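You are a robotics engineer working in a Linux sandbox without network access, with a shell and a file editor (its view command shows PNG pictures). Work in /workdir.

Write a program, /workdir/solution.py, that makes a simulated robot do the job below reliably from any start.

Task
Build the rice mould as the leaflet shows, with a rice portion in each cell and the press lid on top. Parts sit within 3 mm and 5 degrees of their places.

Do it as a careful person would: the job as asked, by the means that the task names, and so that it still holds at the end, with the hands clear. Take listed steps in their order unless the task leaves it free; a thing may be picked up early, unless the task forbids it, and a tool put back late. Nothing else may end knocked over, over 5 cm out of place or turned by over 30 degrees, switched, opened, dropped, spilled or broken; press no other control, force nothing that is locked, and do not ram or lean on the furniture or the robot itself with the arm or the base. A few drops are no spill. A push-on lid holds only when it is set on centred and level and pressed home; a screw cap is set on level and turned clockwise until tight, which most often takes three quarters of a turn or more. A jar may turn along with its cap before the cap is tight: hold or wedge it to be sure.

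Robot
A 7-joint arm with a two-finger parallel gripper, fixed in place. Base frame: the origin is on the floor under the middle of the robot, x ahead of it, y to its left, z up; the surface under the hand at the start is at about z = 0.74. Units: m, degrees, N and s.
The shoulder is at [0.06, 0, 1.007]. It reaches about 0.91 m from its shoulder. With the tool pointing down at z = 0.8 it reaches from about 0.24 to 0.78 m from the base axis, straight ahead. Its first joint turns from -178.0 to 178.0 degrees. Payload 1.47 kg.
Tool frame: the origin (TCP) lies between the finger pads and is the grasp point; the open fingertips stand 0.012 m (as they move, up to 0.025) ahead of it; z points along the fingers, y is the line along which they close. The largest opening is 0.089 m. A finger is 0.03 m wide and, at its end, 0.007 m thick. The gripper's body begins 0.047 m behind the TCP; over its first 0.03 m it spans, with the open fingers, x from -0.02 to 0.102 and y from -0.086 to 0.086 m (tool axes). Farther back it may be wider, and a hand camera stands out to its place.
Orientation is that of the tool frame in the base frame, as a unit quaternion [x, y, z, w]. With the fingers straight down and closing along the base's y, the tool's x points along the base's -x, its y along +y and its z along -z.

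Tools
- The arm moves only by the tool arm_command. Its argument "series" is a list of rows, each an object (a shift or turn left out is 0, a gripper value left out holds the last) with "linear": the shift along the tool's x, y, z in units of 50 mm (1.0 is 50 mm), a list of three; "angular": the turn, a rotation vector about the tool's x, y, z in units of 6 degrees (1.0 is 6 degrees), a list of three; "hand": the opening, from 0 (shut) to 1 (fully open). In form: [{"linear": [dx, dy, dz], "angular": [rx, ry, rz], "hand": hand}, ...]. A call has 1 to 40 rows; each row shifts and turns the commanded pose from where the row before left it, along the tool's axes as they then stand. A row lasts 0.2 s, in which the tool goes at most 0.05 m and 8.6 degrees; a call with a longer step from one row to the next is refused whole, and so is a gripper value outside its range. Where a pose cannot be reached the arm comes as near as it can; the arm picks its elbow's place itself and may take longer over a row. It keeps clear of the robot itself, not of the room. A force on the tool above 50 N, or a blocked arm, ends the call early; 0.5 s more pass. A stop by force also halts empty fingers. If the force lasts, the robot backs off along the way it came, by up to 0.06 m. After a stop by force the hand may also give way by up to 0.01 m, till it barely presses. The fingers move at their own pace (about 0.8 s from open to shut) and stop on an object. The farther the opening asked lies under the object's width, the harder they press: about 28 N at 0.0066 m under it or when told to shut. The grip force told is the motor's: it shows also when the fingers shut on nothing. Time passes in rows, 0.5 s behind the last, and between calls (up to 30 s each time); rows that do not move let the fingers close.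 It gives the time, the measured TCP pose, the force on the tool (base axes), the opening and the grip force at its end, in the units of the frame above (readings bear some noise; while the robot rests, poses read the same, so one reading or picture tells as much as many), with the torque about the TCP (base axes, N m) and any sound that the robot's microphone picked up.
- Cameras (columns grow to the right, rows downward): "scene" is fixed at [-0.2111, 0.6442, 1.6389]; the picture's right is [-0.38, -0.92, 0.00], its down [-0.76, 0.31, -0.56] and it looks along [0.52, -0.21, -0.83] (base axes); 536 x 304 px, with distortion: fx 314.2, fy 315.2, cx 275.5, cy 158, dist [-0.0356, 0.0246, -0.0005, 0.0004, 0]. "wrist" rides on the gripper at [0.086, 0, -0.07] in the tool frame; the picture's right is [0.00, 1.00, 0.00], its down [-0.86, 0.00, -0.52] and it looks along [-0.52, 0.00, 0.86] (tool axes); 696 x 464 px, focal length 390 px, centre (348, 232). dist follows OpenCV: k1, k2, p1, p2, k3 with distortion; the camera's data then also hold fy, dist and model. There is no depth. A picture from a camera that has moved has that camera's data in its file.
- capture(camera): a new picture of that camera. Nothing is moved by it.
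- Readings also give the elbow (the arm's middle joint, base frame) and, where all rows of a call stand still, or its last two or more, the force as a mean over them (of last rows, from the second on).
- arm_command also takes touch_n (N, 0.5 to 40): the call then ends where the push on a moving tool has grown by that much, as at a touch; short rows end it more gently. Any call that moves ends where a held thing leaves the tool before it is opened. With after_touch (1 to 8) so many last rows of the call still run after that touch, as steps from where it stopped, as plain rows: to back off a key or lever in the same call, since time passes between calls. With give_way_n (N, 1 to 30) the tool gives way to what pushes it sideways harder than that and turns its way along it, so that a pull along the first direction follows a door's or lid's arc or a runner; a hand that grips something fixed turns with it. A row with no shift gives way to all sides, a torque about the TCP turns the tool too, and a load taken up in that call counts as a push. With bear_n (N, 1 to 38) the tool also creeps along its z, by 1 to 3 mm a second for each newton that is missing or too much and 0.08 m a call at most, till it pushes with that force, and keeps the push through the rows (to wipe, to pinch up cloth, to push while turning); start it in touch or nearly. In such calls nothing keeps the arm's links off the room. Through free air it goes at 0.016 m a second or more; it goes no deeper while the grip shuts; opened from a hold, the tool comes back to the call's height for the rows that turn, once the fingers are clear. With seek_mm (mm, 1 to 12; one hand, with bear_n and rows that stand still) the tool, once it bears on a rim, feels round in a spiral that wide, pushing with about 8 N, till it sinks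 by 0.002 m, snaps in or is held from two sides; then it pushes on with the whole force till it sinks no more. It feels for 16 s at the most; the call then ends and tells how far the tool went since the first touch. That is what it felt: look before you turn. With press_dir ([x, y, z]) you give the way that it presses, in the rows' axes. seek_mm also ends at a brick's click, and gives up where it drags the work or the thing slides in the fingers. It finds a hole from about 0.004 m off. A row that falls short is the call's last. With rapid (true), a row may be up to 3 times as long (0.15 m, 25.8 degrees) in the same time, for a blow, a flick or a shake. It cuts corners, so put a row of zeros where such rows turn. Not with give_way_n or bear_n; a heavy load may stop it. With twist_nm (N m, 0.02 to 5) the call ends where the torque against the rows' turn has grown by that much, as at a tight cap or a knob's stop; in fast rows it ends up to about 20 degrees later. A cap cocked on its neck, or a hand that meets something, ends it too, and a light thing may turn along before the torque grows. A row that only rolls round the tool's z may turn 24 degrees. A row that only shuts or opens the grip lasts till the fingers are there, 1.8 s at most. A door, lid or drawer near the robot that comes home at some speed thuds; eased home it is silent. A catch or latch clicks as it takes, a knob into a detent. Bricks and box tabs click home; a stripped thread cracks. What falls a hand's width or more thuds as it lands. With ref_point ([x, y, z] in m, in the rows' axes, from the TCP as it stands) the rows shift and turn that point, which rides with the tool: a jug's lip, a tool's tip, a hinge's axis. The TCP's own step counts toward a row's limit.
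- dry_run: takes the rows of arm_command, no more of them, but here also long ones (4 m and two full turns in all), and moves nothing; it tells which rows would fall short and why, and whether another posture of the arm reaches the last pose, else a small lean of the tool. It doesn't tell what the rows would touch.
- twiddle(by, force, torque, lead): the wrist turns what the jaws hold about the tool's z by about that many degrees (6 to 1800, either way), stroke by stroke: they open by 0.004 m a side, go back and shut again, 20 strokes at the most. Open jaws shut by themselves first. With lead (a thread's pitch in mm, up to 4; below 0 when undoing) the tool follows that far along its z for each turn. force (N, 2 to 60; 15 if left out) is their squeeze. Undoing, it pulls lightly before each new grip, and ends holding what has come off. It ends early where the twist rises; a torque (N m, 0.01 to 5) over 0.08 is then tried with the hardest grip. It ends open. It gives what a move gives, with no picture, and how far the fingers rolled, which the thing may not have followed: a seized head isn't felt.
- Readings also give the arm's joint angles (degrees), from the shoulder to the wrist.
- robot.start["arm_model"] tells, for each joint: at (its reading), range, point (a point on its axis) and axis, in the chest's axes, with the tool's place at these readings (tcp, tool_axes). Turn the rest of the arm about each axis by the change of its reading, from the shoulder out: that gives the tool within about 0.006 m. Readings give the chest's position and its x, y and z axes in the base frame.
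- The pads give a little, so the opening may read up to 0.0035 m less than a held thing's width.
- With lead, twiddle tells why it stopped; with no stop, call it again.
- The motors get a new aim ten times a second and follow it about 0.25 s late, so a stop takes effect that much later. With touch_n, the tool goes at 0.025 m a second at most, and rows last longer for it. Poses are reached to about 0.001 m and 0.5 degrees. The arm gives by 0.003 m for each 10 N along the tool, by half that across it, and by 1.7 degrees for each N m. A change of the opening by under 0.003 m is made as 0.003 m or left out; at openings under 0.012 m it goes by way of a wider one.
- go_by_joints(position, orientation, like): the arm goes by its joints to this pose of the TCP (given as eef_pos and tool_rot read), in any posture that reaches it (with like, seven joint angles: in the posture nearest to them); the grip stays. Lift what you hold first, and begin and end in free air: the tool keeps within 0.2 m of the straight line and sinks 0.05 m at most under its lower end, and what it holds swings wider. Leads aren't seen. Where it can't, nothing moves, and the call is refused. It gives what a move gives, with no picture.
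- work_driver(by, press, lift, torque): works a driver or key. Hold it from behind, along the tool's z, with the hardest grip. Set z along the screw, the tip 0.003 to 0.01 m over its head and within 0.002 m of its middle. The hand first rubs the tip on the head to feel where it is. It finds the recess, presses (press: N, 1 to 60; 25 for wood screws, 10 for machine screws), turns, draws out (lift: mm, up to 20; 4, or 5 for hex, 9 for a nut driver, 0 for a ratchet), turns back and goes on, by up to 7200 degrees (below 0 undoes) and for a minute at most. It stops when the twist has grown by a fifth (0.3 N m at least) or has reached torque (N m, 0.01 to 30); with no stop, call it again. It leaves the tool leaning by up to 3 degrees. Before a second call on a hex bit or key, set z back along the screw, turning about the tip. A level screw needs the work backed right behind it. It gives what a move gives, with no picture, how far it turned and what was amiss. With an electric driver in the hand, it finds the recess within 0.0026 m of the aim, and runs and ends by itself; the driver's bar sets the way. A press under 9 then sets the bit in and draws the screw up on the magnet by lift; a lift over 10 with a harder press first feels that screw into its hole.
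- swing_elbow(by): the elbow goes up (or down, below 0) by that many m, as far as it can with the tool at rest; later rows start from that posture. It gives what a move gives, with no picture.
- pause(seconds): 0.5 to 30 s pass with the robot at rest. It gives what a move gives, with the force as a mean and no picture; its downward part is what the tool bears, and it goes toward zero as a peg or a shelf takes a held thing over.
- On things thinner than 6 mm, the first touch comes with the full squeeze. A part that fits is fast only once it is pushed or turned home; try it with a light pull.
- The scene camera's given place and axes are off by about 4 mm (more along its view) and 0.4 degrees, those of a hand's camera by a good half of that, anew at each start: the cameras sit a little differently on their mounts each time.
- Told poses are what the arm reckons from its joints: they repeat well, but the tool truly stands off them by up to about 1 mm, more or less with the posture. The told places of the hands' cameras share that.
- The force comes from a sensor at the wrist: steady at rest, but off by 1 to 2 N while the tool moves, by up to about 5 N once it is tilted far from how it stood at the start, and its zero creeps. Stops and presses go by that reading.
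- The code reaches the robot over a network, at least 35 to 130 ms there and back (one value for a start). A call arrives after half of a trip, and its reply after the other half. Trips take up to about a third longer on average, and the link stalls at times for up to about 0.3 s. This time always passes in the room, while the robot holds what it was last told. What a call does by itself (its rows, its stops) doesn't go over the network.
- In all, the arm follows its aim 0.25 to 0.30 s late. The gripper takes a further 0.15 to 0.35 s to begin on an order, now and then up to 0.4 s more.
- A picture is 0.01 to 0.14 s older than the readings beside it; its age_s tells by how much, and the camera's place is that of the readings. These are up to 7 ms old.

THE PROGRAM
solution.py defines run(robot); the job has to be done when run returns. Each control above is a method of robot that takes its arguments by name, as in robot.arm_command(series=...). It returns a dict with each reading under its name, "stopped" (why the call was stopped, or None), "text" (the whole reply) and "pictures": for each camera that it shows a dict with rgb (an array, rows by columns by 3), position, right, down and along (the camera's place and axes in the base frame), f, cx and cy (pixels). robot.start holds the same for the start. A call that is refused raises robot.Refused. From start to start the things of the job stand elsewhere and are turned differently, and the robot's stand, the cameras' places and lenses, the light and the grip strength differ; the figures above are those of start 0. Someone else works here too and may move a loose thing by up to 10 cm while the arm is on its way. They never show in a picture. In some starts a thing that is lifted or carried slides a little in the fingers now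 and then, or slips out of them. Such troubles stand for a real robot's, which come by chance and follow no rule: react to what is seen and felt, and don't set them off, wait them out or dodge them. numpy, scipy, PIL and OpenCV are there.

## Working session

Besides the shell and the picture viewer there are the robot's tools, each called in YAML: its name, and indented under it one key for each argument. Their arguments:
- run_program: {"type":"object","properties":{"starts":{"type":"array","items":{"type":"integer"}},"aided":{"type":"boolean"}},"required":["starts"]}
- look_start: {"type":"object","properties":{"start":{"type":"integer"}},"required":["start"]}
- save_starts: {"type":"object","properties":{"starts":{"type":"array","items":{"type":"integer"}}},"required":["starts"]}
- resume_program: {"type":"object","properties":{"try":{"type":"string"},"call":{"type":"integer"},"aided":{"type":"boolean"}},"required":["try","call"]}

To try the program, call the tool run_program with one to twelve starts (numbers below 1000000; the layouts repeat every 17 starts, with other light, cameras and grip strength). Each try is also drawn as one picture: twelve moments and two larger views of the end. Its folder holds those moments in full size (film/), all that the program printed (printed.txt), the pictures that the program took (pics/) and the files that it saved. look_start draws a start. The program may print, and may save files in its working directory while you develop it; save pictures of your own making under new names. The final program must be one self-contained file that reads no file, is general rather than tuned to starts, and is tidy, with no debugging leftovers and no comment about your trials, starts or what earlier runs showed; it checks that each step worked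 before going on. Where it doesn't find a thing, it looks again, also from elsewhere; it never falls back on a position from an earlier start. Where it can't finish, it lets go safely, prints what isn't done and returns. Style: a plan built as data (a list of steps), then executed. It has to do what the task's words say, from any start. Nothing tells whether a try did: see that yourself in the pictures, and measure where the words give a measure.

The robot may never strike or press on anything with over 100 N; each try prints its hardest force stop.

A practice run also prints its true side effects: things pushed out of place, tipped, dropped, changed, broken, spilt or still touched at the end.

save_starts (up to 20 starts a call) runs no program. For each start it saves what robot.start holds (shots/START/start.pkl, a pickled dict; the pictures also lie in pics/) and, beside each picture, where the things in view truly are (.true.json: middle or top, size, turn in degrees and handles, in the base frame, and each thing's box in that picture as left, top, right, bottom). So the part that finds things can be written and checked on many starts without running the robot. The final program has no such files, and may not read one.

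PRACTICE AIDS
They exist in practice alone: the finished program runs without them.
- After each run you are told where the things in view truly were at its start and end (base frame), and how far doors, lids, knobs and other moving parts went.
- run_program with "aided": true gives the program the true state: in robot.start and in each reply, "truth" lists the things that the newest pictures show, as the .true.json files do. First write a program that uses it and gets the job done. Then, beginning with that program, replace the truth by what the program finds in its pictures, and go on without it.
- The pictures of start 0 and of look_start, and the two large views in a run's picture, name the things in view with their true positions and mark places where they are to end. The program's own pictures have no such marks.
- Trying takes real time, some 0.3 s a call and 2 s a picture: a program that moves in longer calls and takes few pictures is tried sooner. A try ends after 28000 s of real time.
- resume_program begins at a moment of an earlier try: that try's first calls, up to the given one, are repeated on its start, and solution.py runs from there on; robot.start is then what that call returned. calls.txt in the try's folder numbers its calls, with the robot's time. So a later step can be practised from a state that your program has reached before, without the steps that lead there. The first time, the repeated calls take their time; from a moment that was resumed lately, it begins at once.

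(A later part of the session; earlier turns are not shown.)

```bash
cd /workdir; mkdir -p v; python3 -c "
import cv2,numpy as np
ims=[cv2.imread(f'shots/{i}/pics/000_scene.png') for i in range(17)]
ims.append(ims[0]*0)
for k in range(2):
  cv2.imwrite(f'v/sc{k}.png',np.vstack([np.hstack(ims[9*k+3*r:9*k+3*r+3]) for r in range(3)]))
cv2.imwrite('v/s0.png',cv2.resize(ims[0],None,fx=3,fy=3,interpolation=cv2.INTER_CUBIC))
"
python3 -c "
import json,pickle
for i in range(17):
    d=pickle.load(open(f'shots/{i}/start.pkl','rb'))
    print('==',i,d['eef_pos'],d['tool_rot'],d['chest position'],d['joint angles'],d['pictures']['scene']['position'],d['pictures']['wrist']['f'])
    for t in json.load(open(f'shots/{i}/pics/000_scene.true.json'))['things']:
        print('  ',t['name'],t['centre'],t['size'],t['yaw'],t['tilt'],t['foot_top_z'], 'box' in t)
"
```

```text
== 0 [0.4601, 0.2155, 1.0217] [0.001, 1.0, 0.0, 0.0] [-0.0, 0.0, 1.0069] [28.2, -4.6, 0.1, 113.0, 0.0, 71.5, -151.6] [-0.2111  0.6442  1.6389] 389.6
   mould base [0.353, 0.315, 0.753] [0.304, 0.12, 0.026] -56.0 0 [0.74, 0.766] True
   slotted wall [0.33, 0.713, 0.765] [0.26, 0.012, 0.05] -55.0 0 [0.74, 0.79] True
   slotted wall [0.261, 0.631, 0.765] [0.26, 0.012, 0.05] 149.0 0 [0.74, 0.79] True
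   divider [0.121, 0.64, 0.772] [0.004, 0.066, 0.04] -46.0 0 [0.752, 0.792] True
   divider [0.146, 0.614, 0.772] [0.004, 0.066, 0.04] -46.0 0 [0.752, 0.792] True
   divider [0.171, 0.588, 0.772] [0.004, 0.066, 0.04] -46.0 0 [0.752, 0.792] True
   divider [0.196, 0.562, 0.772] [0.004, 0.066, 0.04] -46.0 0 [0.752, 0.792] True
   divider [0.221, 0.536, 0.772] [0.004, 0.066, 0.04] -46.0 0 [0.752, 0.792] True
   divider [0.246, 0.51, 0.772] [0.004, 0.066, 0.04] -46.0 0 [0.752, 0.792] True
   rice portion [0.645, 0.139, 0.76] [0.033, 0.051, 0.033] -18.0 0 [0.744, 0.777] True
   rice portion [0.711, 0.117, 0.76] [0.033, 0.051, 0.033] -18.0 0 [0.744, 0.777] True
   rice portion [0.778, 0.096, 0.76] [0.033, 0.051, 0.033] -18.0 0 [0.744, 0.777] True
   rice portion [0.703, 0.206, 0.76] [0.033, 0.051, 0.033] -18.0 0 [0.744, 0.777] True
   rice portion [0.77, 0.185, 0.76] [0.033, 0.051, 0.033] -18.0 0 [0.744, 0.777] True
   press lid [0.536, 0.483, 0.764] [0.26, 0.082, 0.048] 118.0 0 [0.74, 0.788] True
   red tray [0.724, 0.156, 0.745] [0.24, 0.17, 0.011] -18.0 0 [0.74, 0.751] True
== 1 [0.4523, -0.2618, 1.0146] [-0.001, 1.0, 0.0, 0.0] [-0.0002, 0.0001, 1.0069] [-31.8, -1.1, -1.9, 110.4, -0.1, 70.7, 146.3] [0.0901 0.7593 1.5077] 389.6
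   mould base [0.38, 0.035, 0.753] [0.304, 0.12, 0.026] -142.0 0 [0.74, 0.766] True
   slotted wall [0.673, 0.37, 0.765] [0.26, 0.012, 0.05] -74.0 0 [0.74, 0.79] True
   slotted wall [0.585, 0.39, 0.765] [0.26, 0.012, 0.05] 95.0 0 [0.74, 0.79] True
   divider [0.407, 0.403, 0.772] [0.004, 0.066, 0.04] -84.0 0 [0.752, 0.792] True
   divider [0.411, 0.367, 0.772] [0.004, 0.066, 0.04] -84.0 0 [0.752, 0.792] True
   divider [0.415, 0.332, 0.772] [0.004, 0.066, 0.04] -84.0 0 [0.752, 0.792] True
   divider [0.419, 0.296, 0.772] [0.004, 0.066, 0.04] -84.0 0 [0.752, 0.792] True
   divider [0.423, 0.26, 0.772] [0.004, 0.066, 0.04] -84.0 0 [0.752, 0.792] True
   divider [0.427, 0.224, 0.772] [0.004, 0.066, 0.04] -84.0 0 [0.752, 0.792] True
   rice portion [0.587, -0.19, 0.76] [0.033, 0.051, 0.033] -124.0 0 [0.744, 0.777] True
   rice portion [0.547, -0.248, 0.76] [0.033, 0.051, 0.033] -124.0 0 [0.744, 0.777] True
   rice portion [0.508, -0.305, 0.76] [0.033, 0.051, 0.033] -124.0 0 [0.744, 0.777] True
   rice portion [0.635, -0.265, 0.76] [0.033, 0.051, 0.033] -124.0 0 [0.744, 0.777] True
   rice portion [0.596, -0.322, 0.76] [0.033, 0.051, 0.033] -124.0 0 [0.744, 0.777] True
   press lid [0.628, 0.047, 0.764] [0.26, 0.082, 0.048] -104.0 0 [0.74, 0.788] True
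   red tray [0.581, -0.271, 0.745] [0.24, 0.17, 0.011] -124.0 0 [0.74, 0.751] True
== 2 [0.3386, -0.3274, 1.0526] [0.001, 1.0, -0.001, 0.001] [-0.0001, -0.0, 1.0069] [-49.2, -9.7, -0.4, 113.4, 0.0, 76.2, 130.5] [0.4701 0.5902 1.6715] 389.6
   mould base [0.534, -0.006, 0.753] [0.304, 0.12, 0.026] -73.0 0 [0.74, 0.766] True
   slotted wall [0.775, 0.32, 0.765] [0.26, 0.012, 0.05] -91.0 0 [0.74, 0.79] True
   slotted wall [0.66, 0.345, 0.765] [0.26, 0.012, 0.05] 85.0 0 [0.74, 0.79] True
   divider [0.561, 0.385, 0.772] [0.004, 0.066, 0.04] -101.0 0 [0.752, 0.792] True
   divider [0.554, 0.35, 0.772] [0.004, 0.066, 0.04] -101.0 0 [0.752, 0.792] True
   divider [0.547, 0.315, 0.772] [0.004, 0.066, 0.04] -101.0 0 [0.752, 0.792] True
   divider [0.54, 0.279, 0.772] [0.004, 0.066, 0.04] -101.0 0 [0.752, 0.792] True
   divider [0.533, 0.244, 0.772] [0.004, 0.066, 0.04] -101.0 0 [0.752, 0.792] True
   divider [0.526, 0.209, 0.772] [0.004, 0.066, 0.04] -101.0 0 [0.752, 0.792] True
   rice portion [0.538, -0.263, 0.76] [0.033, 0.051, 0.033] -114.0 0 [0.744, 0.777] True
   rice portion [0.51, -0.327, 0.76] [0.033, 0.051, 0.033] -114.0 0 [0.744, 0.777] True
   rice portion [0.481, -0.391, 0.76] [0.033, 0.051, 0.033] -114.0 0 [0.744, 0.777] True
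   rice portion [0.599, -0.328, 0.76] [0.033, 0.051, 0.033] -114.0 0 [0.744, 0.777] True
   rice portion [0.57, -0.392, 0.76] [0.033, 0.051, 0.033] -114.0 0 [0.744, 0.777] True
   press lid [0.75, 0.013, 0.764] [0.26, 0.082, 0.048] -103.0 0 [0.74, 0.788] True
   red tray [0.547, -0.344, 0.745] [0.24, 0.17, 0.011] -114.0 0 [0.74, 0.751] True
== 3 [0.4556, -0.2789, 1.0302] [-0.001, 1.0, 0.0, 0.001] [0.0001, -0.0001, 1.0069] [-32.8, 0.9, -2.4, 105.5, 0.1, 73.5, 144.7] [ 0.1868 -0.7221  1.4226] 389.6
   mould base [0.493, -0.064, 0.753] [0.304, 0.12, 0.026] 10.0 0 [0.74, 0.766] True
   slotted wall [0.716, 0.339, 0.765] [0.26, 0.012, 0.05] -90.0 0 [0.74, 0.79] True
   slotted wall [0.615, 0.339, 0.765] [0.26, 0.012, 0.05] 74.0 0 [0.74, 0.79] True
   divider [0.457, 0.39, 0.772] [0.004, 0.066, 0.04] -77.0 0 [0.752, 0.792] True
   divider [0.466, 0.355, 0.772] [0.004, 0.066, 0.04] -77.0 0 [0.752, 0.792] True
   divider [0.474, 0.32, 0.772] [0.004, 0.066, 0.04] -77.0 0 [0.752, 0.792] True
   divider [0.482, 0.285, 0.772] [0.004, 0.066, 0.04] -77.0 0 [0.752, 0.792] True
   divider [0.491, 0.25, 0.772] [0.004, 0.066, 0.04] -77.0 0 [0.752, 0.792] True
   divider [0.499, 0.215, 0.772] [0.004, 0.066, 0.04] -77.0 0 [0.752, 0.792] True
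   rice portion [0.537, -0.236, 0.76] [0.033, 0.051, 0.033] -91.0 0 [0.744, 0.777] True
   rice portion [0.536, -0.306, 0.76] [0.033, 0.051, 0.033] -91.0 0 [0.744, 0.777] True
   rice portion [0.535, -0.376, 0.76] [0.033, 0.051, 0.033] -91.0 0 [0.744, 0.777] True
   rice portion [0.618, -0.272, 0.76] [0.033, 0.051, 0.033] -91.0 0 [0.744, 0.777] True
   rice portion [0.617, -0.342, 0.76] [0.033, 0.051, 0.033] -91.0 0 [0.744, 0.777] True
   press lid [0.585, 0.105, 0.764] [0.26, 0.082, 0.048] -10.0 0 [0.74, 0.788] True
   red tray [0.577, -0.307, 0.745] [0.24, 0.17, 0.011] -91.0 0 [0.74, 0.751] True
== 4 [0.282, 0.3517, 0.9976] [-0.001, 1.0, 0.0, 0.001] [0.0001, -0.0, 1.007] [56.6, -11.3, 1.1, 124.0, 0.2, 67.3, -122.5] [ 0.1464 -0.3861  1.6608] 389.6
   mould base [0.433, 0.116, 0.753] [0.304, 0.12, 0.026] 175.0 0 [0.74, 0.766] True
   slotted wall [0.683, 0.365, 0.765] [0.26, 0.012, 0.05] -113.0 0 [0.74, 0.79] True
   slotted wall [0.575, 0.341, 0.765] [0.26, 0.012, 0.05] 91.0 0 [0.74, 0.79] True
   divider [0.495, 0.478, 0.772] [0.004, 0.066, 0.04] -109.0 0 [0.752, 0.792] True
   divider [0.483, 0.444, 0.772] [0.004, 0.066, 0.04] -109.0 0 [0.752, 0.792] True
   divider [0.471, 0.41, 0.772] [0.004, 0.066, 0.04] -109.0 0 [0.752, 0.792] True
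   divider [0.46, 0.376, 0.772] [0.004, 0.066, 0.04] -109.0 0 [0.752, 0.792] True
   divider [0.448, 0.342, 0.772] [0.004, 0.066, 0.04] -109.0 0 [0.752, 0.792] True
   divider [0.436, 0.308, 0.772] [0.004, 0.066, 0.04] -109.0 0 [0.752, 0.792] True
   rice portion [0.538, -0.165, 0.76] [0.033, 0.051, 0.033] -86.0 0 [0.744, 0.777] True
   rice portion [0.543, -0.234, 0.76] [0.033, 0.051, 0.033] -86.0 0 [0.744, 0.777] True
   rice portion [0.548, -0.304, 0.76] [0.033, 0.051, 0.033] -86.0 0 [0.744, 0.777] True
   rice portion [0.622, -0.193, 0.76] [0.033, 0.051, 0.033] -86.0 0 [0.744, 0.777] True
   rice portion [0.627, -0.263, 0.76] [0.033, 0.051, 0.033] -86.0 0 [0.744, 0.777] True
   press lid [0.682, 0.059, 0.764] [0.26, 0.082, 0.048] -79.0 0 [0.74, 0.788] True
   divider rack [0.466, 0.393, 0.751] [0.22, 0.08, 0.022] -109.0 0 [0.74, 0.762] True
== 5 [0.382, 0.088, 1.0934] [0.0, 1.0, 0.0, 0.001] [0.0001, -0.0001, 1.007] [88.8, -49.5, -44.7, 119.9, -32.8, 98.3, -129.2] [0.1182 0.7287 1.5335] 389.6
   mould base [0.46, 0.059, 0.753] [0.304, 0.12, 0.026] -94.0 0 [0.74, 0.766] True
   slotted wall [0.593, 0.335, 0.765] [0.26, 0.012, 0.05] -87.0 0 [0.74, 0.79] True
   slotted wall [0.659, 0.336, 0.765] [0.26, 0.012, 0.05] 76.0 0 [0.74, 0.79] True
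   divider [0.348, 0.458, 0.772] [0.004, 0.066, 0.04] -82.0 0 [0.752, 0.792] True
   divider [0.353, 0.422, 0.772] [0.004, 0.066, 0.04] -82.0 0 [0.752, 0.792] True
   divider [0.358, 0.386, 0.772] [0.004, 0.066, 0.04] -82.0 0 [0.752, 0.792] True
   divider [0.363, 0.351, 0.772] [0.004, 0.066, 0.04] -82.0 0 [0.752, 0.792] True
   divider [0.368, 0.315, 0.772] [0.004, 0.066, 0.04] -82.0 0 [0.752, 0.792] True
   divider [0.373, 0.279, 0.772] [0.004, 0.066, 0.04] -82.0 0 [0.752, 0.792] True
   rice portion [0.389, -0.196, 0.76] [0.033, 0.051, 0.033] -87.0 0 [0.744, 0.777] True
   rice portion [0.393, -0.266, 0.76] [0.033, 0.051, 0.033] -87.0 0 [0.744, 0.777] True
   rice portion [0.396, -0.336, 0.76] [0.033, 0.051, 0.033] -87.0 0 [0.744, 0.777] True
   rice portion [0.473, -0.227, 0.76] [0.033, 0.051, 0.033] -87.0 0 [0.744, 0.777] True
   rice portion [0.476, -0.297, 0.76] [0.033, 0.051, 0.033] -87.0 0 [0.744, 0.777] True
   press lid [0.616, -0.055, 0.764] [0.26, 0.082, 0.048] -79.0 0 [0.74, 0.788] True
   divider rack [0.36, 0.369, 0.751] [0.22, 0.08, 0.022] -82.0 0 [0.74, 0.762] True
== 6 [0.4326, -0.1636, 1.0078] [0.0, 1.0, 0.001, 0.0] [0.0001, 0.0001, 1.007] [-36.7, -13.6, 11.8, 124.2, 3.0, 69.3, 153.7] [0.4749 0.7921 1.5515] 389.6
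   mould base [0.534, 0.026, 0.753] [0.304, 0.12, 0.026] -22.0 0 [0.74, 0.766] True
   slotted wall [0.853, 0.356, 0.765] [0.26, 0.012, 0.05] -112.0 0 [0.74, 0.79] True
   slotted wall [0.735, 0.375, 0.765] [0.26, 0.012, 0.05] 89.0 0 [0.74, 0.79] True
   divider [0.602, 0.425, 0.772] [0.004, 0.066, 0.04] -127.0 0 [0.752, 0.792] True
   divider [0.58, 0.396, 0.772] [0.004, 0.066, 0.04] -127.0 0 [0.752, 0.792] True
   divider [0.559, 0.367, 0.772] [0.004, 0.066, 0.04] -127.0 0 [0.752, 0.792] True
   divider [0.538, 0.338, 0.772] [0.004, 0.066, 0.04] -127.0 0 [0.752, 0.792] True
   divider [0.516, 0.309, 0.772] [0.004, 0.066, 0.04] -127.0 0 [0.752, 0.792] True
   divider [0.495, 0.28, 0.772] [0.004, 0.066, 0.04] -127.0 0 [0.752, 0.792] True
   rice portion [0.667, -0.174, 0.76] [0.033, 0.051, 0.033] -110.0 0 [0.744, 0.777] True
   rice portion [0.642, -0.24, 0.76] [0.033, 0.051, 0.033] -110.0 0 [0.744, 0.777] True
   rice portion [0.618, -0.305, 0.76] [0.033, 0.051, 0.033] -110.0 0 [0.744, 0.777] True
   rice portion [0.731, -0.235, 0.76] [0.033, 0.051, 0.033] -110.0 0 [0.744, 0.777] True
   rice portion [0.707, -0.301, 0.76] [0.033, 0.051, 0.033] -110.0 0 [0.744, 0.777] True
   press lid [0.785, 0.081, 0.764] [0.26, 0.082, 0.048] -82.0 0 [0.74, 0.788] True
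   red tray [0.681, -0.254, 0.745] [0.24, 0.17, 0.011] -110.0 0 [0.74, 0.751] True
== 7 [0.243, 0.2766, 1.0752] [0.0, 1.0, 0.0, 0.0] [-0.0001, -0.0001, 1.0069] [56.3, -28.5, 0.2, 125.9, 0.1, 82.6, -123.5] [ 0.1143 -0.2535  1.6612] 389.6
   mould base [0.59, 0.057, 0.753] [0.304, 0.12, 0.026] 12.0 0 [0.74, 0.766] True
   slotted wall [0.632, 0.408, 0.765] [0.26, 0.012, 0.05] -84.0 0 [0.74, 0.79] True
   slotted wall [0.587, 0.359, 0.765] [0.26, 0.012, 0.05] 92.0 0 [0.74, 0.79] True
   divider [0.509, 0.46, 0.772] [0.004, 0.066, 0.04] -107.0 0 [0.752, 0.792] True
   divider [0.498, 0.425, 0.772] [0.004, 0.066, 0.04] -107.0 0 [0.752, 0.792] True
   divider [0.488, 0.391, 0.772] [0.004, 0.066, 0.04] -107.0 0 [0.752, 0.792] True
   divider [0.477, 0.356, 0.772] [0.004, 0.066, 0.04] -107.0 0 [0.752, 0.792] True
   divider [0.466, 0.322, 0.772] [0.004, 0.066, 0.04] -107.0 0 [0.752, 0.792] True
   divider [0.455, 0.288, 0.772] [0.004, 0.066, 0.04] -107.0 0 [0.752, 0.792] True
   rice portion [0.516, -0.163, 0.76] [0.033, 0.051, 0.033] -63.0 0 [0.744, 0.777] True
   rice portion [0.547, -0.226, 0.76] [0.033, 0.051, 0.033] -63.0 0 [0.744, 0.777] True
   rice portion [0.578, -0.289, 0.76] [0.033, 0.051, 0.033] -63.0 0 [0.744, 0.777] True
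   rice portion [0.605, -0.158, 0.76] [0.033, 0.051, 0.033] -63.0 0 [0.744, 0.777] True
   rice portion [0.636, -0.221, 0.76] [0.033, 0.051, 0.033] -63.0 0 [0.744, 0.777] True
   press lid [0.723, 0.342, 0.764] [0.26, 0.082, 0.048] 84.0 0 [0.74, 0.788] True
   divider rack [0.482, 0.374, 0.751] [0.22, 0.08, 0.022] -107.0 0 [0.74, 0.762] True
== 8 [0.401, -0.3521, 1.0568] [0.0, 1.0, 0.0, -0.001] [0.0, -0.0001, 1.007] [-74.0, 2.4, 28.8, 99.6, -1.2, 78.3, 135.0] [0.2212 0.7174 1.4315] 389.6
   mould base [0.392, -0.055, 0.753] [0.304, 0.12, 0.026] 65.0 0 [0.74, 0.766] True
   slotted wall [0.625, 0.248, 0.765] [0.26, 0.012, 0.05] -93.0 0 [0.74, 0.79] True
   slotted wall [0.582, 0.275, 0.765] [0.26, 0.012, 0.05] 90.0 0 [0.74, 0.79] True
   divider [0.435, 0.326, 0.772] [0.004, 0.066, 0.04] -88.0 0 [0.752, 0.792] True
   divider [0.437, 0.29, 0.772] [0.004, 0.066, 0.04] -88.0 0 [0.752, 0.792] True
   divider [0.438, 0.254, 0.772] [0.004, 0.066, 0.04] -88.0 0 [0.752, 0.792] True
   divider [0.439, 0.218, 0.772] [0.004, 0.066, 0.04] -88.0 0 [0.752, 0.792] True
   divider [0.441, 0.182, 0.772] [0.004, 0.066, 0.04] -88.0 0 [0.752, 0.792] True
   divider [0.442, 0.146, 0.772] [0.004, 0.066, 0.04] -88.0 0 [0.752, 0.792] True
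   rice portion [0.415, -0.308, 0.76] [0.033, 0.051, 0.033] -103.0 0 [0.744, 0.777] True
   rice portion [0.399, -0.377, 0.76] [0.033, 0.051, 0.033] -103.0 0 [0.744, 0.777] True
   rice portion [0.382, -0.445, 0.76] [0.033, 0.051, 0.033] -103.0 0 [0.744, 0.777] True
   rice portion [0.486, -0.362, 0.76] [0.033, 0.051, 0.033] -103.0 0 [0.744, 0.777] True
   rice portion [0.47, -0.43, 0.76] [0.033, 0.051, 0.033] -103.0 0 [0.744, 0.777] True
   press lid [0.608, -0.087, 0.764] [0.26, 0.082, 0.048] -107.0 0 [0.74, 0.788] True
   red tray [0.438, -0.386, 0.745] [0.24, 0.17, 0.011] -103.0 0 [0.74, 0.751] True
== 9 [0.2995, -0.2464, 1.0771] [0.0, 1.0, 0.0, 0.0] [-0.0, 0.0001, 1.0069] [-44.6, -26.2, -0.9, 123.9, -0.4, 82.3, 134.6] [ 0.5876 -0.6854  1.6121] 389.6
   mould base [0.671, -0.049, 0.753] [0.304, 0.12, 0.026] -100.0 0 [0.74, 0.766] True
   slotted wall [0.893, 0.226, 0.765] [0.26, 0.012, 0.05] -88.0 0 [0.74, 0.79] True
   slotted wall [0.811, 0.294, 0.765] [0.26, 0.012, 0.05] 68.0 0 [0.74, 0.79] True
   divider [0.662, 0.341, 0.772] [0.004, 0.066, 0.04] -96.0 0 [0.752, 0.792] True
   divider [0.659, 0.305, 0.772] [0.004, 0.066, 0.04] -96.0 0 [0.752, 0.792] True
   divider [0.655, 0.269, 0.772] [0.004, 0.066, 0.04] -96.0 0 [0.752, 0.792] True
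   divider [0.651, 0.234, 0.772] [0.004, 0.066, 0.04] -96.0 0 [0.752, 0.792] True
   divider [0.647, 0.198, 0.772] [0.004, 0.066, 0.04] -96.0 0 [0.752, 0.792] True
   divider [0.644, 0.162, 0.772] [0.004, 0.066, 0.04] -96.0 0 [0.752, 0.792] True
   rice portion [0.545, -0.293, 0.76] [0.033, 0.051, 0.033] -87.0 0 [0.744, 0.777] True
   rice portion [0.548, -0.363, 0.76] [0.033, 0.051, 0.033] -87.0 0 [0.744, 0.777] True
   rice portion [0.552, -0.433, 0.76] [0.033, 0.051, 0.033] -87.0 0 [0.744, 0.777] True
   rice portion [0.628, -0.324, 0.76] [0.033, 0.051, 0.033] -87.0 0 [0.744, 0.777] True
   rice portion [0.632, -0.394, 0.76] [0.033, 0.051, 0.033] -87.0 0 [0.744, 0.777] True
   press lid [0.86, -0.074, 0.764] [0.26, 0.082, 0.048] -95.0 0 [0.74, 0.788] True
== 10 [0.4548, 0.0873, 1.0418] [0.0, 1.0, 0.0, 0.0] [-0.0001, 0.0001, 1.0071] [93.6, -40.8, -60.3, 117.4, -34.6, 86.4, -136.9] [ 0.3279 -0.8402  1.516 ] 389.6
   mould base [0.526, -0.09, 0.753] [0.304, 0.12, 0.026] -50.0 0 [0.74, 0.766] True
   slotted wall [0.766, 0.162, 0.765] [0.26, 0.012, 0.05] -93.0 0 [0.74, 0.79] True
   slotted wall [0.718, 0.193, 0.765] [0.26, 0.012, 0.05] 88.0 0 [0.74, 0.79] True
   divider [0.512, 0.285, 0.772] [0.004, 0.066, 0.04] -61.0 0 [0.752, 0.792] True
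   divider [0.53, 0.253, 0.772] [0.004, 0.066, 0.04] -61.0 0 [0.752, 0.792] True
   divider [0.548, 0.222, 0.772] [0.004, 0.066, 0.04] -61.0 0 [0.752, 0.792] True
   divider [0.565, 0.19, 0.772] [0.004, 0.066, 0.04] -61.0 0 [0.752, 0.792] True
   divider [0.583, 0.159, 0.772] [0.004, 0.066, 0.04] -61.0 0 [0.752, 0.792] True
   divider [0.601, 0.128, 0.772] [0.004, 0.066, 0.04] -61.0 0 [0.752, 0.792] True
   rice portion [0.555, -0.38, 0.76] [0.033, 0.051, 0.033] -74.0 0 [0.744, 0.777] True
   rice portion [0.575, -0.448, 0.76] [0.033, 0.051, 0.033] -74.0 0 [0.744, 0.777] True
   rice portion [0.594, -0.515, 0.76] [0.033, 0.051, 0.033] -74.0 0 [0.744, 0.777] True
   rice portion [0.644, -0.391, 0.76] [0.033, 0.051, 0.033] -74.0 0 [0.744, 0.777] True
   rice portion [0.663, -0.458, 0.76] [0.033, 0.051, 0.033] -74.0 0 [0.744, 0.777] True
   press lid [0.815, -0.126, 0.764] [0.26, 0.082, 0.048] -101.0 0 [0.74, 0.788] True
   divider rack [0.556, 0.206, 0.751] [0.22, 0.08, 0.022] -61.0 0 [0.74, 0.762] True
== 11 [0.4421, 0.1368, 1.018] [0.001, 1.0, 0.0, -0.001] [-0.0001, 0.0001, 1.0069] [94.2, -33.9, -60.0, 121.3, -29.5, 79.0, -134.6] [ 0.3457 -0.7864  1.9509] 389.6
   mould base [0.487, -0.025, 0.753] [0.304, 0.12, 0.026] -175.0 0 [0.74, 0.766] True
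   slotted wall [0.708, 0.245, 0.765] [0.26, 0.012, 0.05] -85.0 0 [0.74, 0.79] True
   slotted wall [0.654, 0.198, 0.765] [0.26, 0.012, 0.05] 85.0 0 [0.74, 0.79] True
   divider [0.554, 0.3, 0.772] [0.004, 0.066, 0.04] -107.0 0 [0.752, 0.792] True
   divider [0.544, 0.266, 0.772] [0.004, 0.066, 0.04] -107.0 0 [0.752, 0.792] True
   divider [0.533, 0.231, 0.772] [0.004, 0.066, 0.04] -107.0 0 [0.752, 0.792] True
   divider [0.523, 0.197, 0.772] [0.004, 0.066, 0.04] -107.0 0 [0.752, 0.792] True
   divider [0.513, 0.162, 0.772] [0.004, 0.066, 0.04] -107.0 0 [0.752, 0.792] True
   divider [0.503, 0.128, 0.772] [0.004, 0.066, 0.04] -107.0 0 [0.752, 0.792] True
   rice portion [0.588, -0.328, 0.76] [0.033, 0.051, 0.033] -92.0 0 [0.744, 0.777] True
   rice portion [0.586, -0.398, 0.76] [0.033, 0.051, 0.033] -92.0 0 [0.744, 0.777] True
   rice portion [0.584, -0.468, 0.76] [0.033, 0.051, 0.033] -92.0 0 [0.744, 0.777] True
   rice portion [0.669, -0.365, 0.76] [0.033, 0.051, 0.033] -92.0 0 [0.744, 0.777] True
   rice portion [0.667, -0.435, 0.76] [0.033, 0.051, 0.033] -92.0 0 [0.744, 0.777] True
   press lid [0.751, -0.095, 0.764] [0.26, 0.082, 0.048] -111.0 0 [0.74, 0.788] True
   divider rack [0.528, 0.214, 0.751] [0.22, 0.08, 0.022] -107.0 0 [0.74, 0.762] True
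== 12 [0.4322, 0.1273, 1.0156] [-0.003, 1.0, -0.004, 0.002] [0.0002, -0.0001, 1.007] [92.5, -37.2, -57.9, 123.8, -31.8, 80.1, -133.4] [ 0.0765 -0.6266  1.3902] 389.6
   mould base [0.513, 0.063, 0.753] [0.304, 0.12, 0.026] -95.0 0 [0.74, 0.766] True
   slotted wall [0.637, 0.331, 0.765] [0.26, 0.012, 0.05] -97.0 0 [0.74, 0.79] True
   slotted wall [0.585, 0.365, 0.765] [0.26, 0.012, 0.05] 90.0 0 [0.74, 0.79] True
   divider [0.396, 0.43, 0.772] [0.004, 0.066, 0.04] -57.0 0 [0.752, 0.792] True
   divider [0.416, 0.4, 0.772] [0.004, 0.066, 0.04] -57.0 0 [0.752, 0.792] True
   divider [0.436, 0.37, 0.772] [0.004, 0.066, 0.04] -57.0 0 [0.752, 0.792] True
   divider [0.456, 0.34, 0.772] [0.004, 0.066, 0.04] -57.0 0 [0.752, 0.792] True
   divider [0.476, 0.31, 0.772] [0.004, 0.066, 0.04] -57.0 0 [0.752, 0.792] True
   divider [0.495, 0.28, 0.772] [0.004, 0.066, 0.04] -57.0 0 [0.752, 0.792] True
   rice portion [0.463, -0.183, 0.76] [0.033, 0.051, 0.033] -83.0 0 [0.744, 0.777] True
   rice portion [0.472, -0.252, 0.76] [0.033, 0.051, 0.033] -83.0 0 [0.744, 0.777] True
   rice portion [0.481, -0.322, 0.76] [0.033, 0.051, 0.033] -83.0 0 [0.744, 0.777] True
   rice portion [0.548, -0.207, 0.76] [0.033, 0.051, 0.033] -83.0 0 [0.744, 0.777] True
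   rice portion [0.557, -0.276, 0.76] [0.033, 0.051, 0.033] -83.0 0 [0.744, 0.777] True
   press lid [0.71, -0.03, 0.764] [0.26, 0.082, 0.048] 90.0 0 [0.74, 0.788] True
   divider rack [0.446, 0.355, 0.751] [0.22, 0.08, 0.022] -57.0 0 [0.74, 0.762] True
== 13 [0.3825, 0.1099, 1.0933] [0.0, 1.0, 0.0, 0.0] [-0.0, -0.0001, 1.0071] [73.3, -36.8, -37.8, 120.3, -21.5, 90.2, -138.6] [0.0709 0.6229 1.5608] 389.6
   mould base [0.585, 0.058, 0.753] [0.304, 0.12, 0.026] -92.0 0 [0.74, 0.766] True
   slotted wall [0.738, 0.395, 0.765] [0.26, 0.012, 0.05] -61.0 0 [0.74, 0.79] True
   slotted wall [0.627, 0.375, 0.765] [0.26, 0.012, 0.05] 85.0 0 [0.74, 0.79] True
   divider [0.512, 0.432, 0.772] [0.004, 0.066, 0.04] -79.0 0 [0.752, 0.792] True
   divider [0.518, 0.396, 0.772] [0.004, 0.066, 0.04] -79.0 0 [0.752, 0.792] True
   divider [0.525, 0.361, 0.772] [0.004, 0.066, 0.04] -79.0 0 [0.752, 0.792] True
   divider [0.532, 0.325, 0.772] [0.004, 0.066, 0.04] -79.0 0 [0.752, 0.792] True
   divider [0.538, 0.29, 0.772] [0.004, 0.066, 0.04] -79.0 0 [0.752, 0.792] True
   divider [0.545, 0.255, 0.772] [0.004, 0.066, 0.04] -79.0 0 [0.752, 0.792] True
   rice portion [0.494, -0.222, 0.76] [0.033, 0.051, 0.033] -81.0 0 [0.744, 0.777] True
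   rice portion [0.505, -0.291, 0.76] [0.033, 0.051, 0.033] -81.0 0 [0.744, 0.777] True
   rice portion [0.515, -0.36, 0.76] [0.033, 0.051, 0.033] -81.0 0 [0.744, 0.777] True
   rice portion [0.581, -0.244, 0.76] [0.033, 0.051, 0.033] -81.0 0 [0.744, 0.777] True
   rice portion [0.591, -0.313, 0.76] [0.033, 0.051, 0.033] -81.0 0 [0.744, 0.777] True
   press lid [0.739, 0.005, 0.764] [0.26, 0.082, 0.048] -100.0 0 [0.74, 0.788] True
   divider rack [0.528, 0.343, 0.751] [0.22, 0.08, 0.022] -79.0 0 [0.74, 0.762] True
== 14 [0.4298, 0.3166, 1.036] [0.001, 1.0, 0.0, -0.001] [-0.0, -0.0002, 1.0071] [38.6, 1.5, 2.0, 103.8, 0.0, 74.7, -139.3] [ 0.3162 -0.5402  1.6793] 389.6
   mould base [0.6, -0.054, 0.753] [0.304, 0.12, 0.026] -79.0 0 [0.74, 0.766] True
   slotted wall [0.741, 0.18, 0.765] [0.26, 0.012, 0.05] -98.0 0 [0.74, 0.79] True
   slotted wall [0.636, 0.293, 0.765] [0.26, 0.012, 0.05] 86.0 0 [0.74, 0.79] True
   divider [0.538, 0.347, 0.772] [0.004, 0.066, 0.04] -87.0 0 [0.752, 0.792] True
   divider [0.54, 0.311, 0.772] [0.004, 0.066, 0.04] -87.0 0 [0.752, 0.792] True
   divider [0.542, 0.275, 0.772] [0.004, 0.066, 0.04] -87.0 0 [0.752, 0.792] True
   divider [0.544, 0.239, 0.772] [0.004, 0.066, 0.04] -87.0 0 [0.752, 0.792] True
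   divider [0.546, 0.203, 0.772] [0.004, 0.066, 0.04] -87.0 0 [0.752, 0.792] True
   divider [0.548, 0.167, 0.772] [0.004, 0.066, 0.04] -87.0 0 [0.752, 0.792] True
   rice portion [0.551, -0.314, 0.76] [0.033, 0.051, 0.033] -93.0 0 [0.744, 0.777] True
   rice portion [0.548, -0.384, 0.76] [0.033, 0.051, 0.033] -93.0 0 [0.744, 0.777] True
   rice portion [0.544, -0.454, 0.76] [0.033, 0.051, 0.033] -93.0 0 [0.744, 0.777] True
   rice portion [0.631, -0.353, 0.76] [0.033, 0.051, 0.033] -93.0 0 [0.744, 0.777] True
   rice portion [0.628, -0.422, 0.76] [0.033, 0.051, 0.033] -93.0 0 [0.744, 0.777] True
   press lid [0.758, -0.096, 0.764] [0.26, 0.082, 0.048] -93.0 0 [0.74, 0.788] True
   divider rack [0.543, 0.257, 0.751] [0.22, 0.08, 0.022] -87.0 0 [0.74, 0.762] True
== 15 [0.4632, -0.1813, 1.0872] [0.0, 1.0, 0.0, 0.0] [0.0001, -0.0001, 1.007] [-43.2, -7.4, 17.5, 105.0, 2.3, 82.1, 153.8] [0.19   0.578  1.5708] 389.6
   mould base [0.593, -0.049, 0.753] [0.304, 0.12, 0.026] -79.0 0 [0.74, 0.766] True
   slotted wall [0.807, 0.28, 0.765] [0.26, 0.012, 0.05] -97.0 0 [0.74, 0.79] True
   slotted wall [0.667, 0.279, 0.765] [0.26, 0.012, 0.05] 91.0 0 [0.74, 0.79] True
   divider [0.582, 0.366, 0.772] [0.004, 0.066, 0.04] -102.0 0 [0.752, 0.792] True
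   divider [0.575, 0.33, 0.772] [0.004, 0.066, 0.04] -102.0 0 [0.752, 0.792] True
   divider [0.568, 0.295, 0.772] [0.004, 0.066, 0.04] -102.0 0 [0.752, 0.792] True
   divider [0.56, 0.26, 0.772] [0.004, 0.066, 0.04] -102.0 0 [0.752, 0.792] True
   divider [0.553, 0.225, 0.772] [0.004, 0.066, 0.04] -102.0 0 [0.752, 0.792] True
   divider [0.546, 0.189, 0.772] [0.004, 0.066, 0.04] -102.0 0 [0.752, 0.792] True
   rice portion [0.494, -0.324, 0.76] [0.033, 0.051, 0.033] -78.0 0 [0.744, 0.777] True
   rice portion [0.509, -0.392, 0.76] [0.033, 0.051, 0.033] -78.0 0 [0.744, 0.777] True
   rice portion [0.524, -0.461, 0.76] [0.033, 0.051, 0.033] -78.0 0 [0.744, 0.777] True
   rice portion [0.581, -0.34, 0.76] [0.033, 0.051, 0.033] -78.0 0 [0.744, 0.777] True
   rice portion [0.596, -0.409, 0.76] [0.033, 0.051, 0.033] -78.0 0 [0.744, 0.777] True
   press lid [0.779, -0.017, 0.764] [0.26, 0.082, 0.048] 77.0 0 [0.74, 0.788] True
   red tray [0.549, -0.384, 0.745] [0.24, 0.17, 0.011] -78.0 0 [0.74, 0.751] True
== 16 [0.429, -0.3174, 1.0164] [0.002, 1.0, 0.0, 0.0] [0.0, -0.0001, 1.007] [-58.6, 1.8, 18.2, 106.8, -0.6, 71.5, 139.9] [0.0454 0.4514 1.5294] 389.6
   mould base [0.499, -0.044, 0.753] [0.304, 0.12, 0.026] 49.0 0 [0.74, 0.766] True
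   slotted wall [0.722, 0.261, 0.765] [0.26, 0.012, 0.05] -96.0 0 [0.74, 0.79] True
   slotted wall [0.614, 0.292, 0.765] [0.26, 0.012, 0.05] 103.0 0 [0.74, 0.79] True
   divider [0.478, 0.347, 0.772] [0.004, 0.066, 0.04] -96.0 0 [0.752, 0.792] True
   divider [0.474, 0.312, 0.772] [0.004, 0.066, 0.04] -96.0 0 [0.752, 0.792] True
   divider [0.47, 0.276, 0.772] [0.004, 0.066, 0.04] -96.0 0 [0.752, 0.792] True
   divider [0.466, 0.24, 0.772] [0.004, 0.066, 0.04] -96.0 0 [0.752, 0.792] True
   divider [0.462, 0.204, 0.772] [0.004, 0.066, 0.04] -96.0 0 [0.752, 0.792] True
   divider [0.459, 0.168, 0.772] [0.004, 0.066, 0.04] -96.0 0 [0.752, 0.792] True
   rice portion [0.543, -0.3, 0.76] [0.033, 0.051, 0.033] -105.0 0 [0.744, 0.777] True
   rice portion [0.525, -0.367, 0.76] [0.033, 0.051, 0.033] -105.0 0 [0.744, 0.777] True
   rice portion [0.507, -0.435, 0.76] [0.033, 0.051, 0.033] -105.0 0 [0.744, 0.777] True
   rice portion [0.613, -0.355, 0.76] [0.033, 0.051, 0.033] -105.0 0 [0.744, 0.777] True
   rice portion [0.595, -0.422, 0.76] [0.033, 0.051, 0.033] -105.0 0 [0.744, 0.777] True
   press lid [0.766, -0.161, 0.764] [0.26, 0.082, 0.048] 96.0 0 [0.74, 0.788] True
   red tray [0.565, -0.378, 0.745] [0.24, 0.17, 0.011] -105.0 0 [0.74, 0.751] True
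```

View /workdir/v/sc0.png

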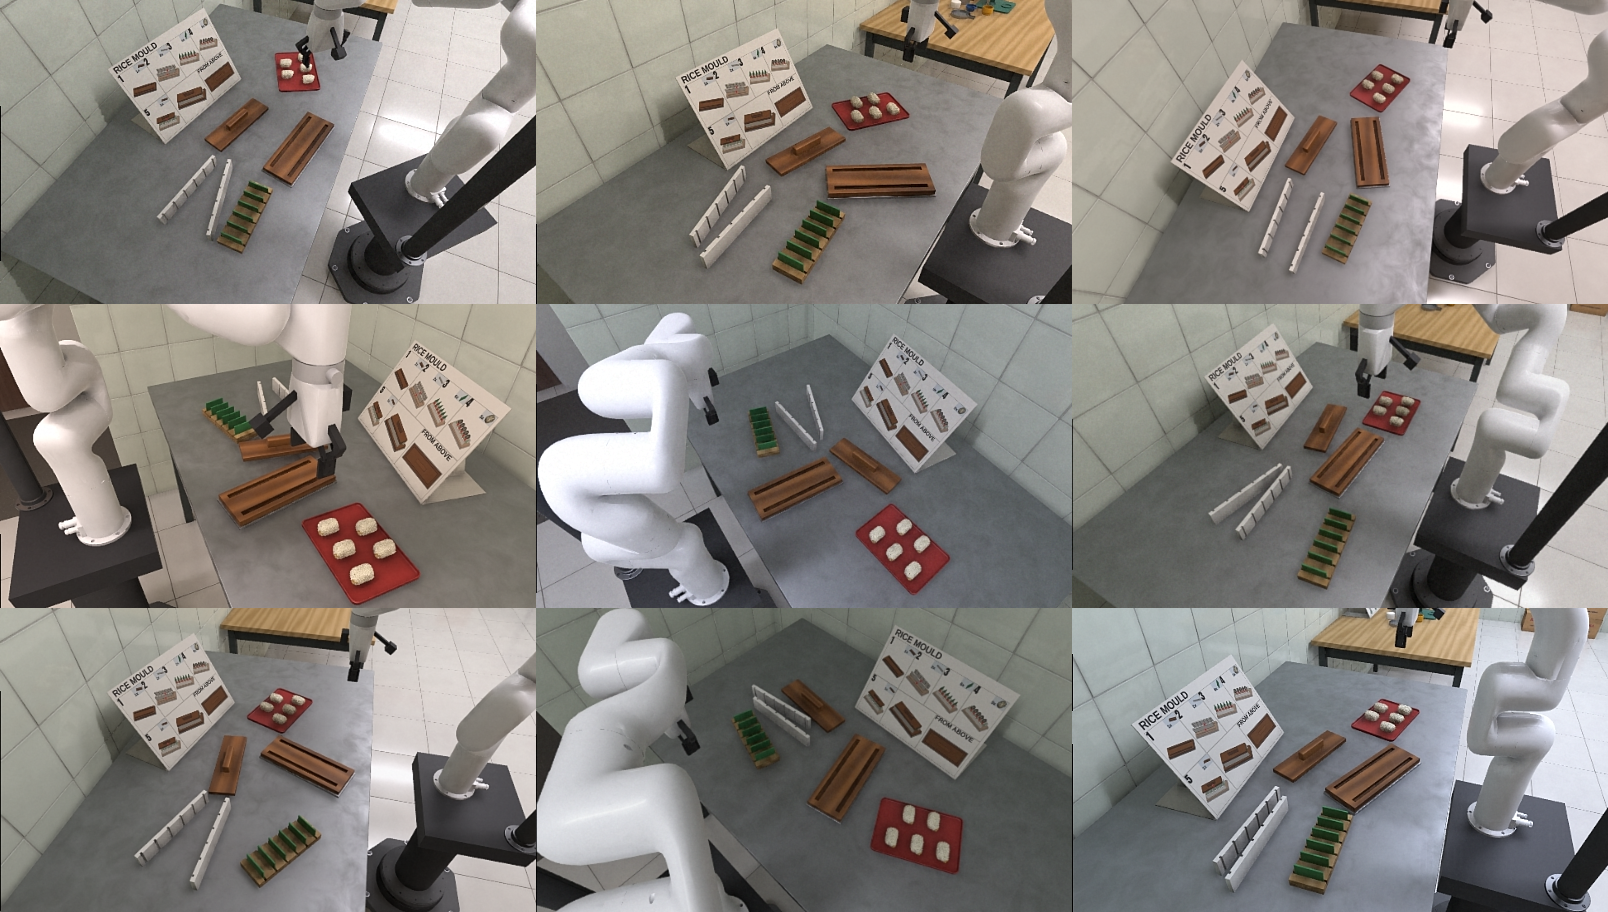

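View /workdir/v/sc1.png

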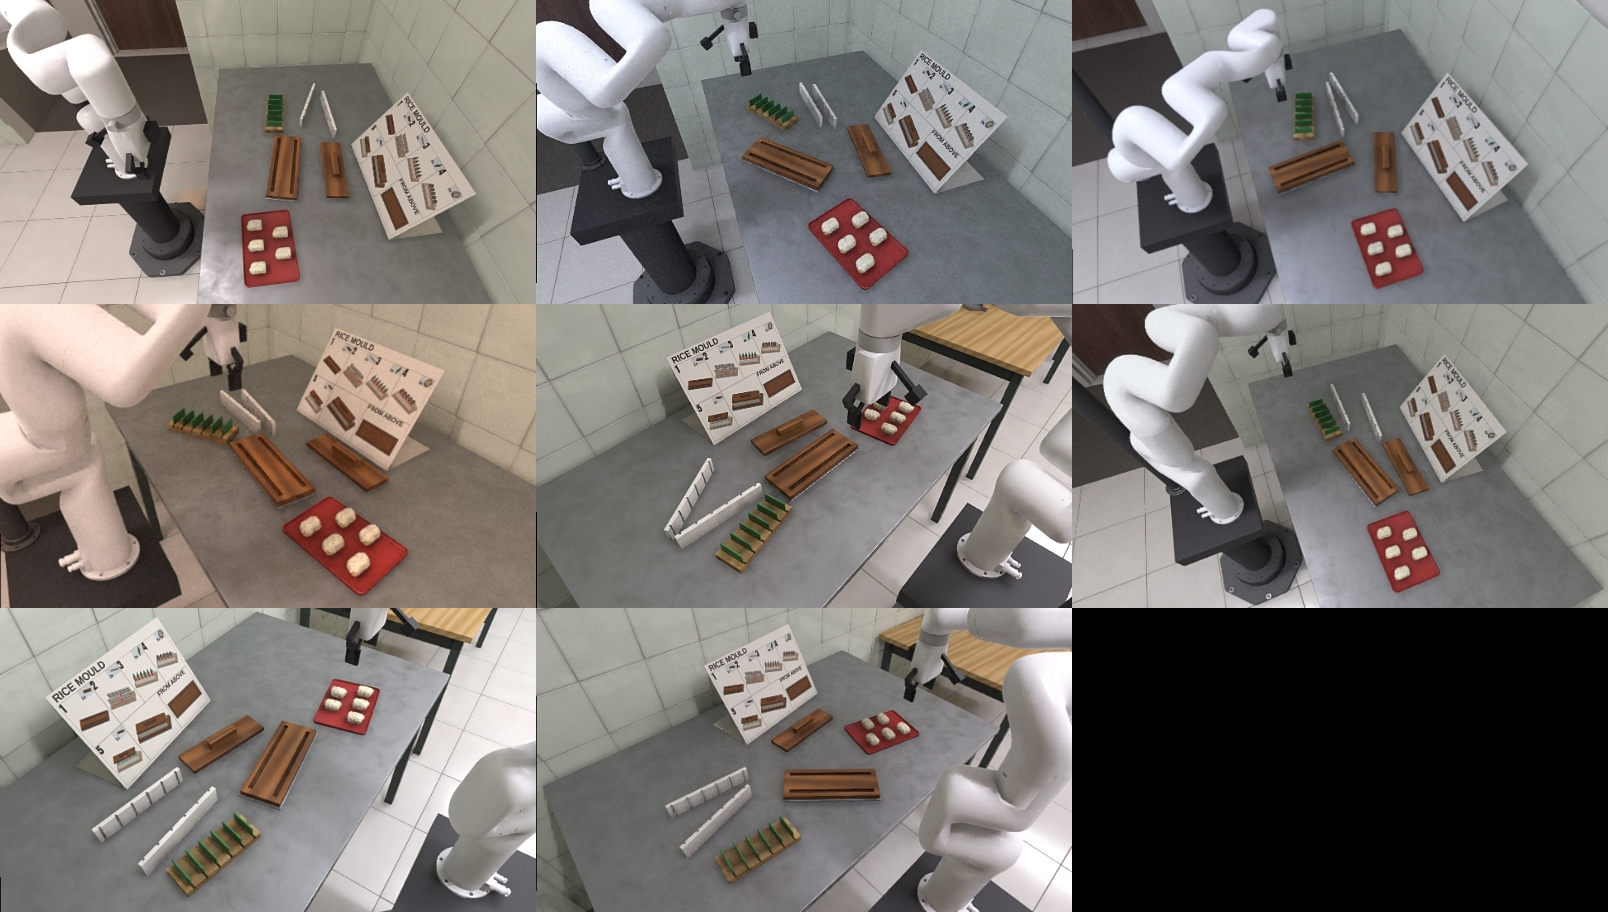

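View /workdir/v/s0.png

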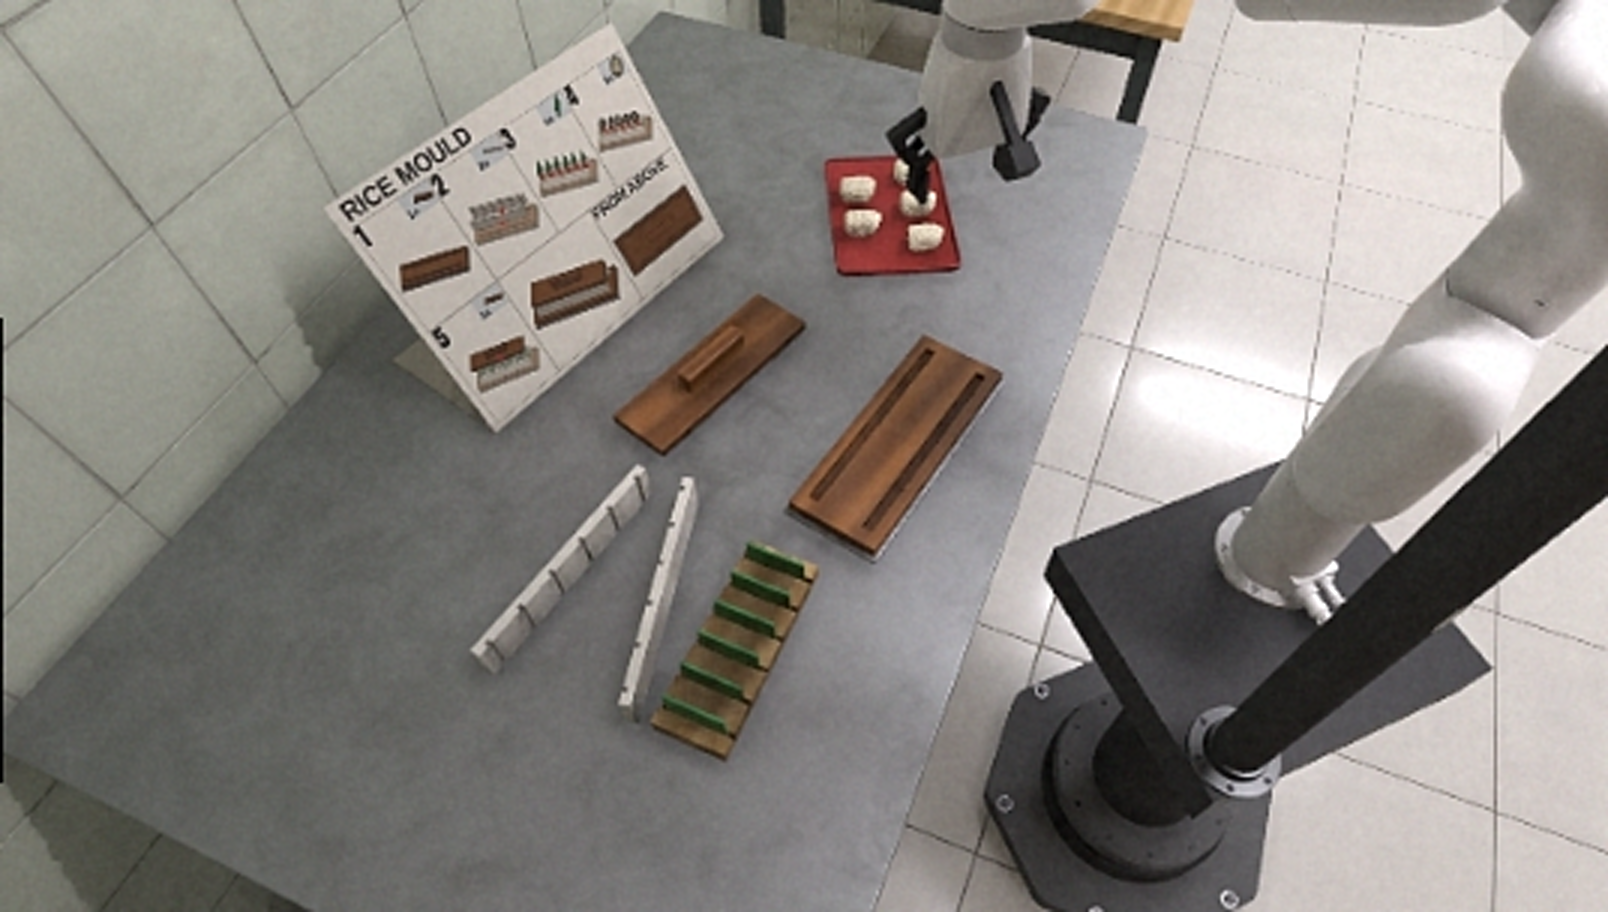

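```bash
cd /workdir; python3 -c "
import json,pickle,numpy as np
for i in range(17):
    d=pickle.load(open(f'shots/{i}/start.pkl','rb'))
    m=d['arm_model']
    th=json.load(open(f'shots/{i}/pics/000_scene.true.json'))['things']
    sh=np.array(m['point'][0][:2])
    print(i,m['point'][0],m['point'][1],m['range'][0], [ (t['name'][:4],round(float(np.linalg.norm(np.array(t['centre'][:2])-sh)),2)) for t in th if t['name'][:4] in ('moul','slot','pres')], 'rice',max(round(float(np.linalg.norm(np.array(t['centre'][:2])-sh)),2) for t in th if t['name'][:4]=='rice'),'div',max(round(float(np.linalg.norm(np.array(t['centre'][:2])-sh)),2) for t in th if t['name']=='divider'))
"
python3 -c "
import cv2,numpy as np
ims=[cv2.resize(cv2.imread(f'shots/{i}/pics/000_wrist.png'),None,fx=.55,fy=.55,interpolation=cv2.INTER_AREA) for i in range(16)]
cv2.imwrite(f'v/w.png',np.vstack([np.hstack(ims[4*r:4*r+4]) for r in range(4)]))
"
```

```text
0 [0.06, 0.0, 0.0] [0.06, 0.0, 0.0] [-175.0, 175.0] [('moul', 0.43), ('slot', 0.76), ('slot', 0.66), ('pres', 0.68)] rice 0.73 div 0.64
1 [0.06, 0.0, 0.0] [0.06, 0.0, 0.0] [-175.0, 175.0] [('moul', 0.32), ('slot', 0.72), ('slot', 0.65), ('pres', 0.57)] rice 0.63 div 0.53
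2 [0.06, 0.0, 0.0] [0.06, 0.0, 0.0] [-175.0, 175.0] [('moul', 0.47), ('slot', 0.78), ('slot', 0.69), ('pres', 0.69)] rice 0.64 div 0.63
3 [0.06, 0.0, 0.0] [0.06, 0.0, 0.0] [-175.0, 175.0] [('moul', 0.44), ('slot', 0.74), ('slot', 0.65), ('pres', 0.54)] rice 0.65 div 0.56
4 [0.06, 0.0, 0.0] [0.06, 0.0, 0.0] [-175.0, 175.0] [('moul', 0.39), ('slot', 0.72), ('slot', 0.62), ('pres', 0.62)] rice 0.63 div 0.65
5 [0.06, 0.0, 0.0] [0.06, 0.0, 0.0] [-175.0, 175.0] [('moul', 0.4), ('slot', 0.63), ('slot', 0.69), ('pres', 0.56)] rice 0.51 div 0.54
6 [0.06, 0.0, 0.0] [0.06, 0.0, 0.0] [-175.0, 175.0] [('moul', 0.47), ('slot', 0.87), ('slot', 0.77), ('pres', 0.73)] rice 0.71 div 0.69
7 [0.06, 0.0, 0.0] [0.06, 0.0, 0.0] [-175.0, 175.0] [('moul', 0.53), ('slot', 0.7), ('slot', 0.64), ('pres', 0.75)] rice 0.62 div 0.64
8 [0.06, 0.0, 0.0] [0.06, 0.0, 0.0] [-175.0, 175.0] [('moul', 0.34), ('slot', 0.62), ('slot', 0.59), ('pres', 0.55)] rice 0.59 div 0.5
9 [0.06, 0.0, 0.0] [0.06, 0.0, 0.0] [-175.0, 175.0] [('moul', 0.61), ('slot', 0.86), ('slot', 0.81), ('pres', 0.8)] rice 0.69 div 0.69
10 [0.06, 0.0, 0.0] [0.06, 0.0, 0.0] [-175.0, 175.0] [('moul', 0.47), ('slot', 0.72), ('slot', 0.69), ('pres', 0.77)] rice 0.76 div 0.56
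11 [0.06, 0.0, 0.0] [0.06, 0.0, 0.0] [-175.0, 175.0] [('moul', 0.43), ('slot', 0.69), ('slot', 0.63), ('pres', 0.7)] rice 0.75 div 0.58
12 [0.06, 0.0, 0.0] [0.06, 0.0, 0.0] [-175.0, 175.0] [('moul', 0.46), ('slot', 0.67), ('slot', 0.64), ('pres', 0.65)] rice 0.57 div 0.55
13 [0.06, 0.0, 0.0] [0.06, 0.0, 0.0] [-175.0, 175.0] [('moul', 0.53), ('slot', 0.78), ('slot', 0.68), ('pres', 0.68)] rice 0.62 div 0.63
14 [0.06, 0.0, 0.0] [0.06, 0.0, 0.0] [-175.0, 175.0] [('moul', 0.54), ('slot', 0.7), ('slot', 0.65), ('pres', 0.7)] rice 0.71 div 0.59
15 [0.06, 0.0, 0.0] [0.06, 0.0, 0.0] [-175.0, 175.0] [('moul', 0.54), ('slot', 0.8), ('slot', 0.67), ('pres', 0.72)] rice 0.67 div 0.64
16 [0.06, 0.0, 0.0] [0.06, 0.0, 0.0] [-175.0, 175.0] [('moul', 0.44), ('slot', 0.71), ('slot', 0.63), ('pres', 0.72)] rice 0.68 div 0.54
```

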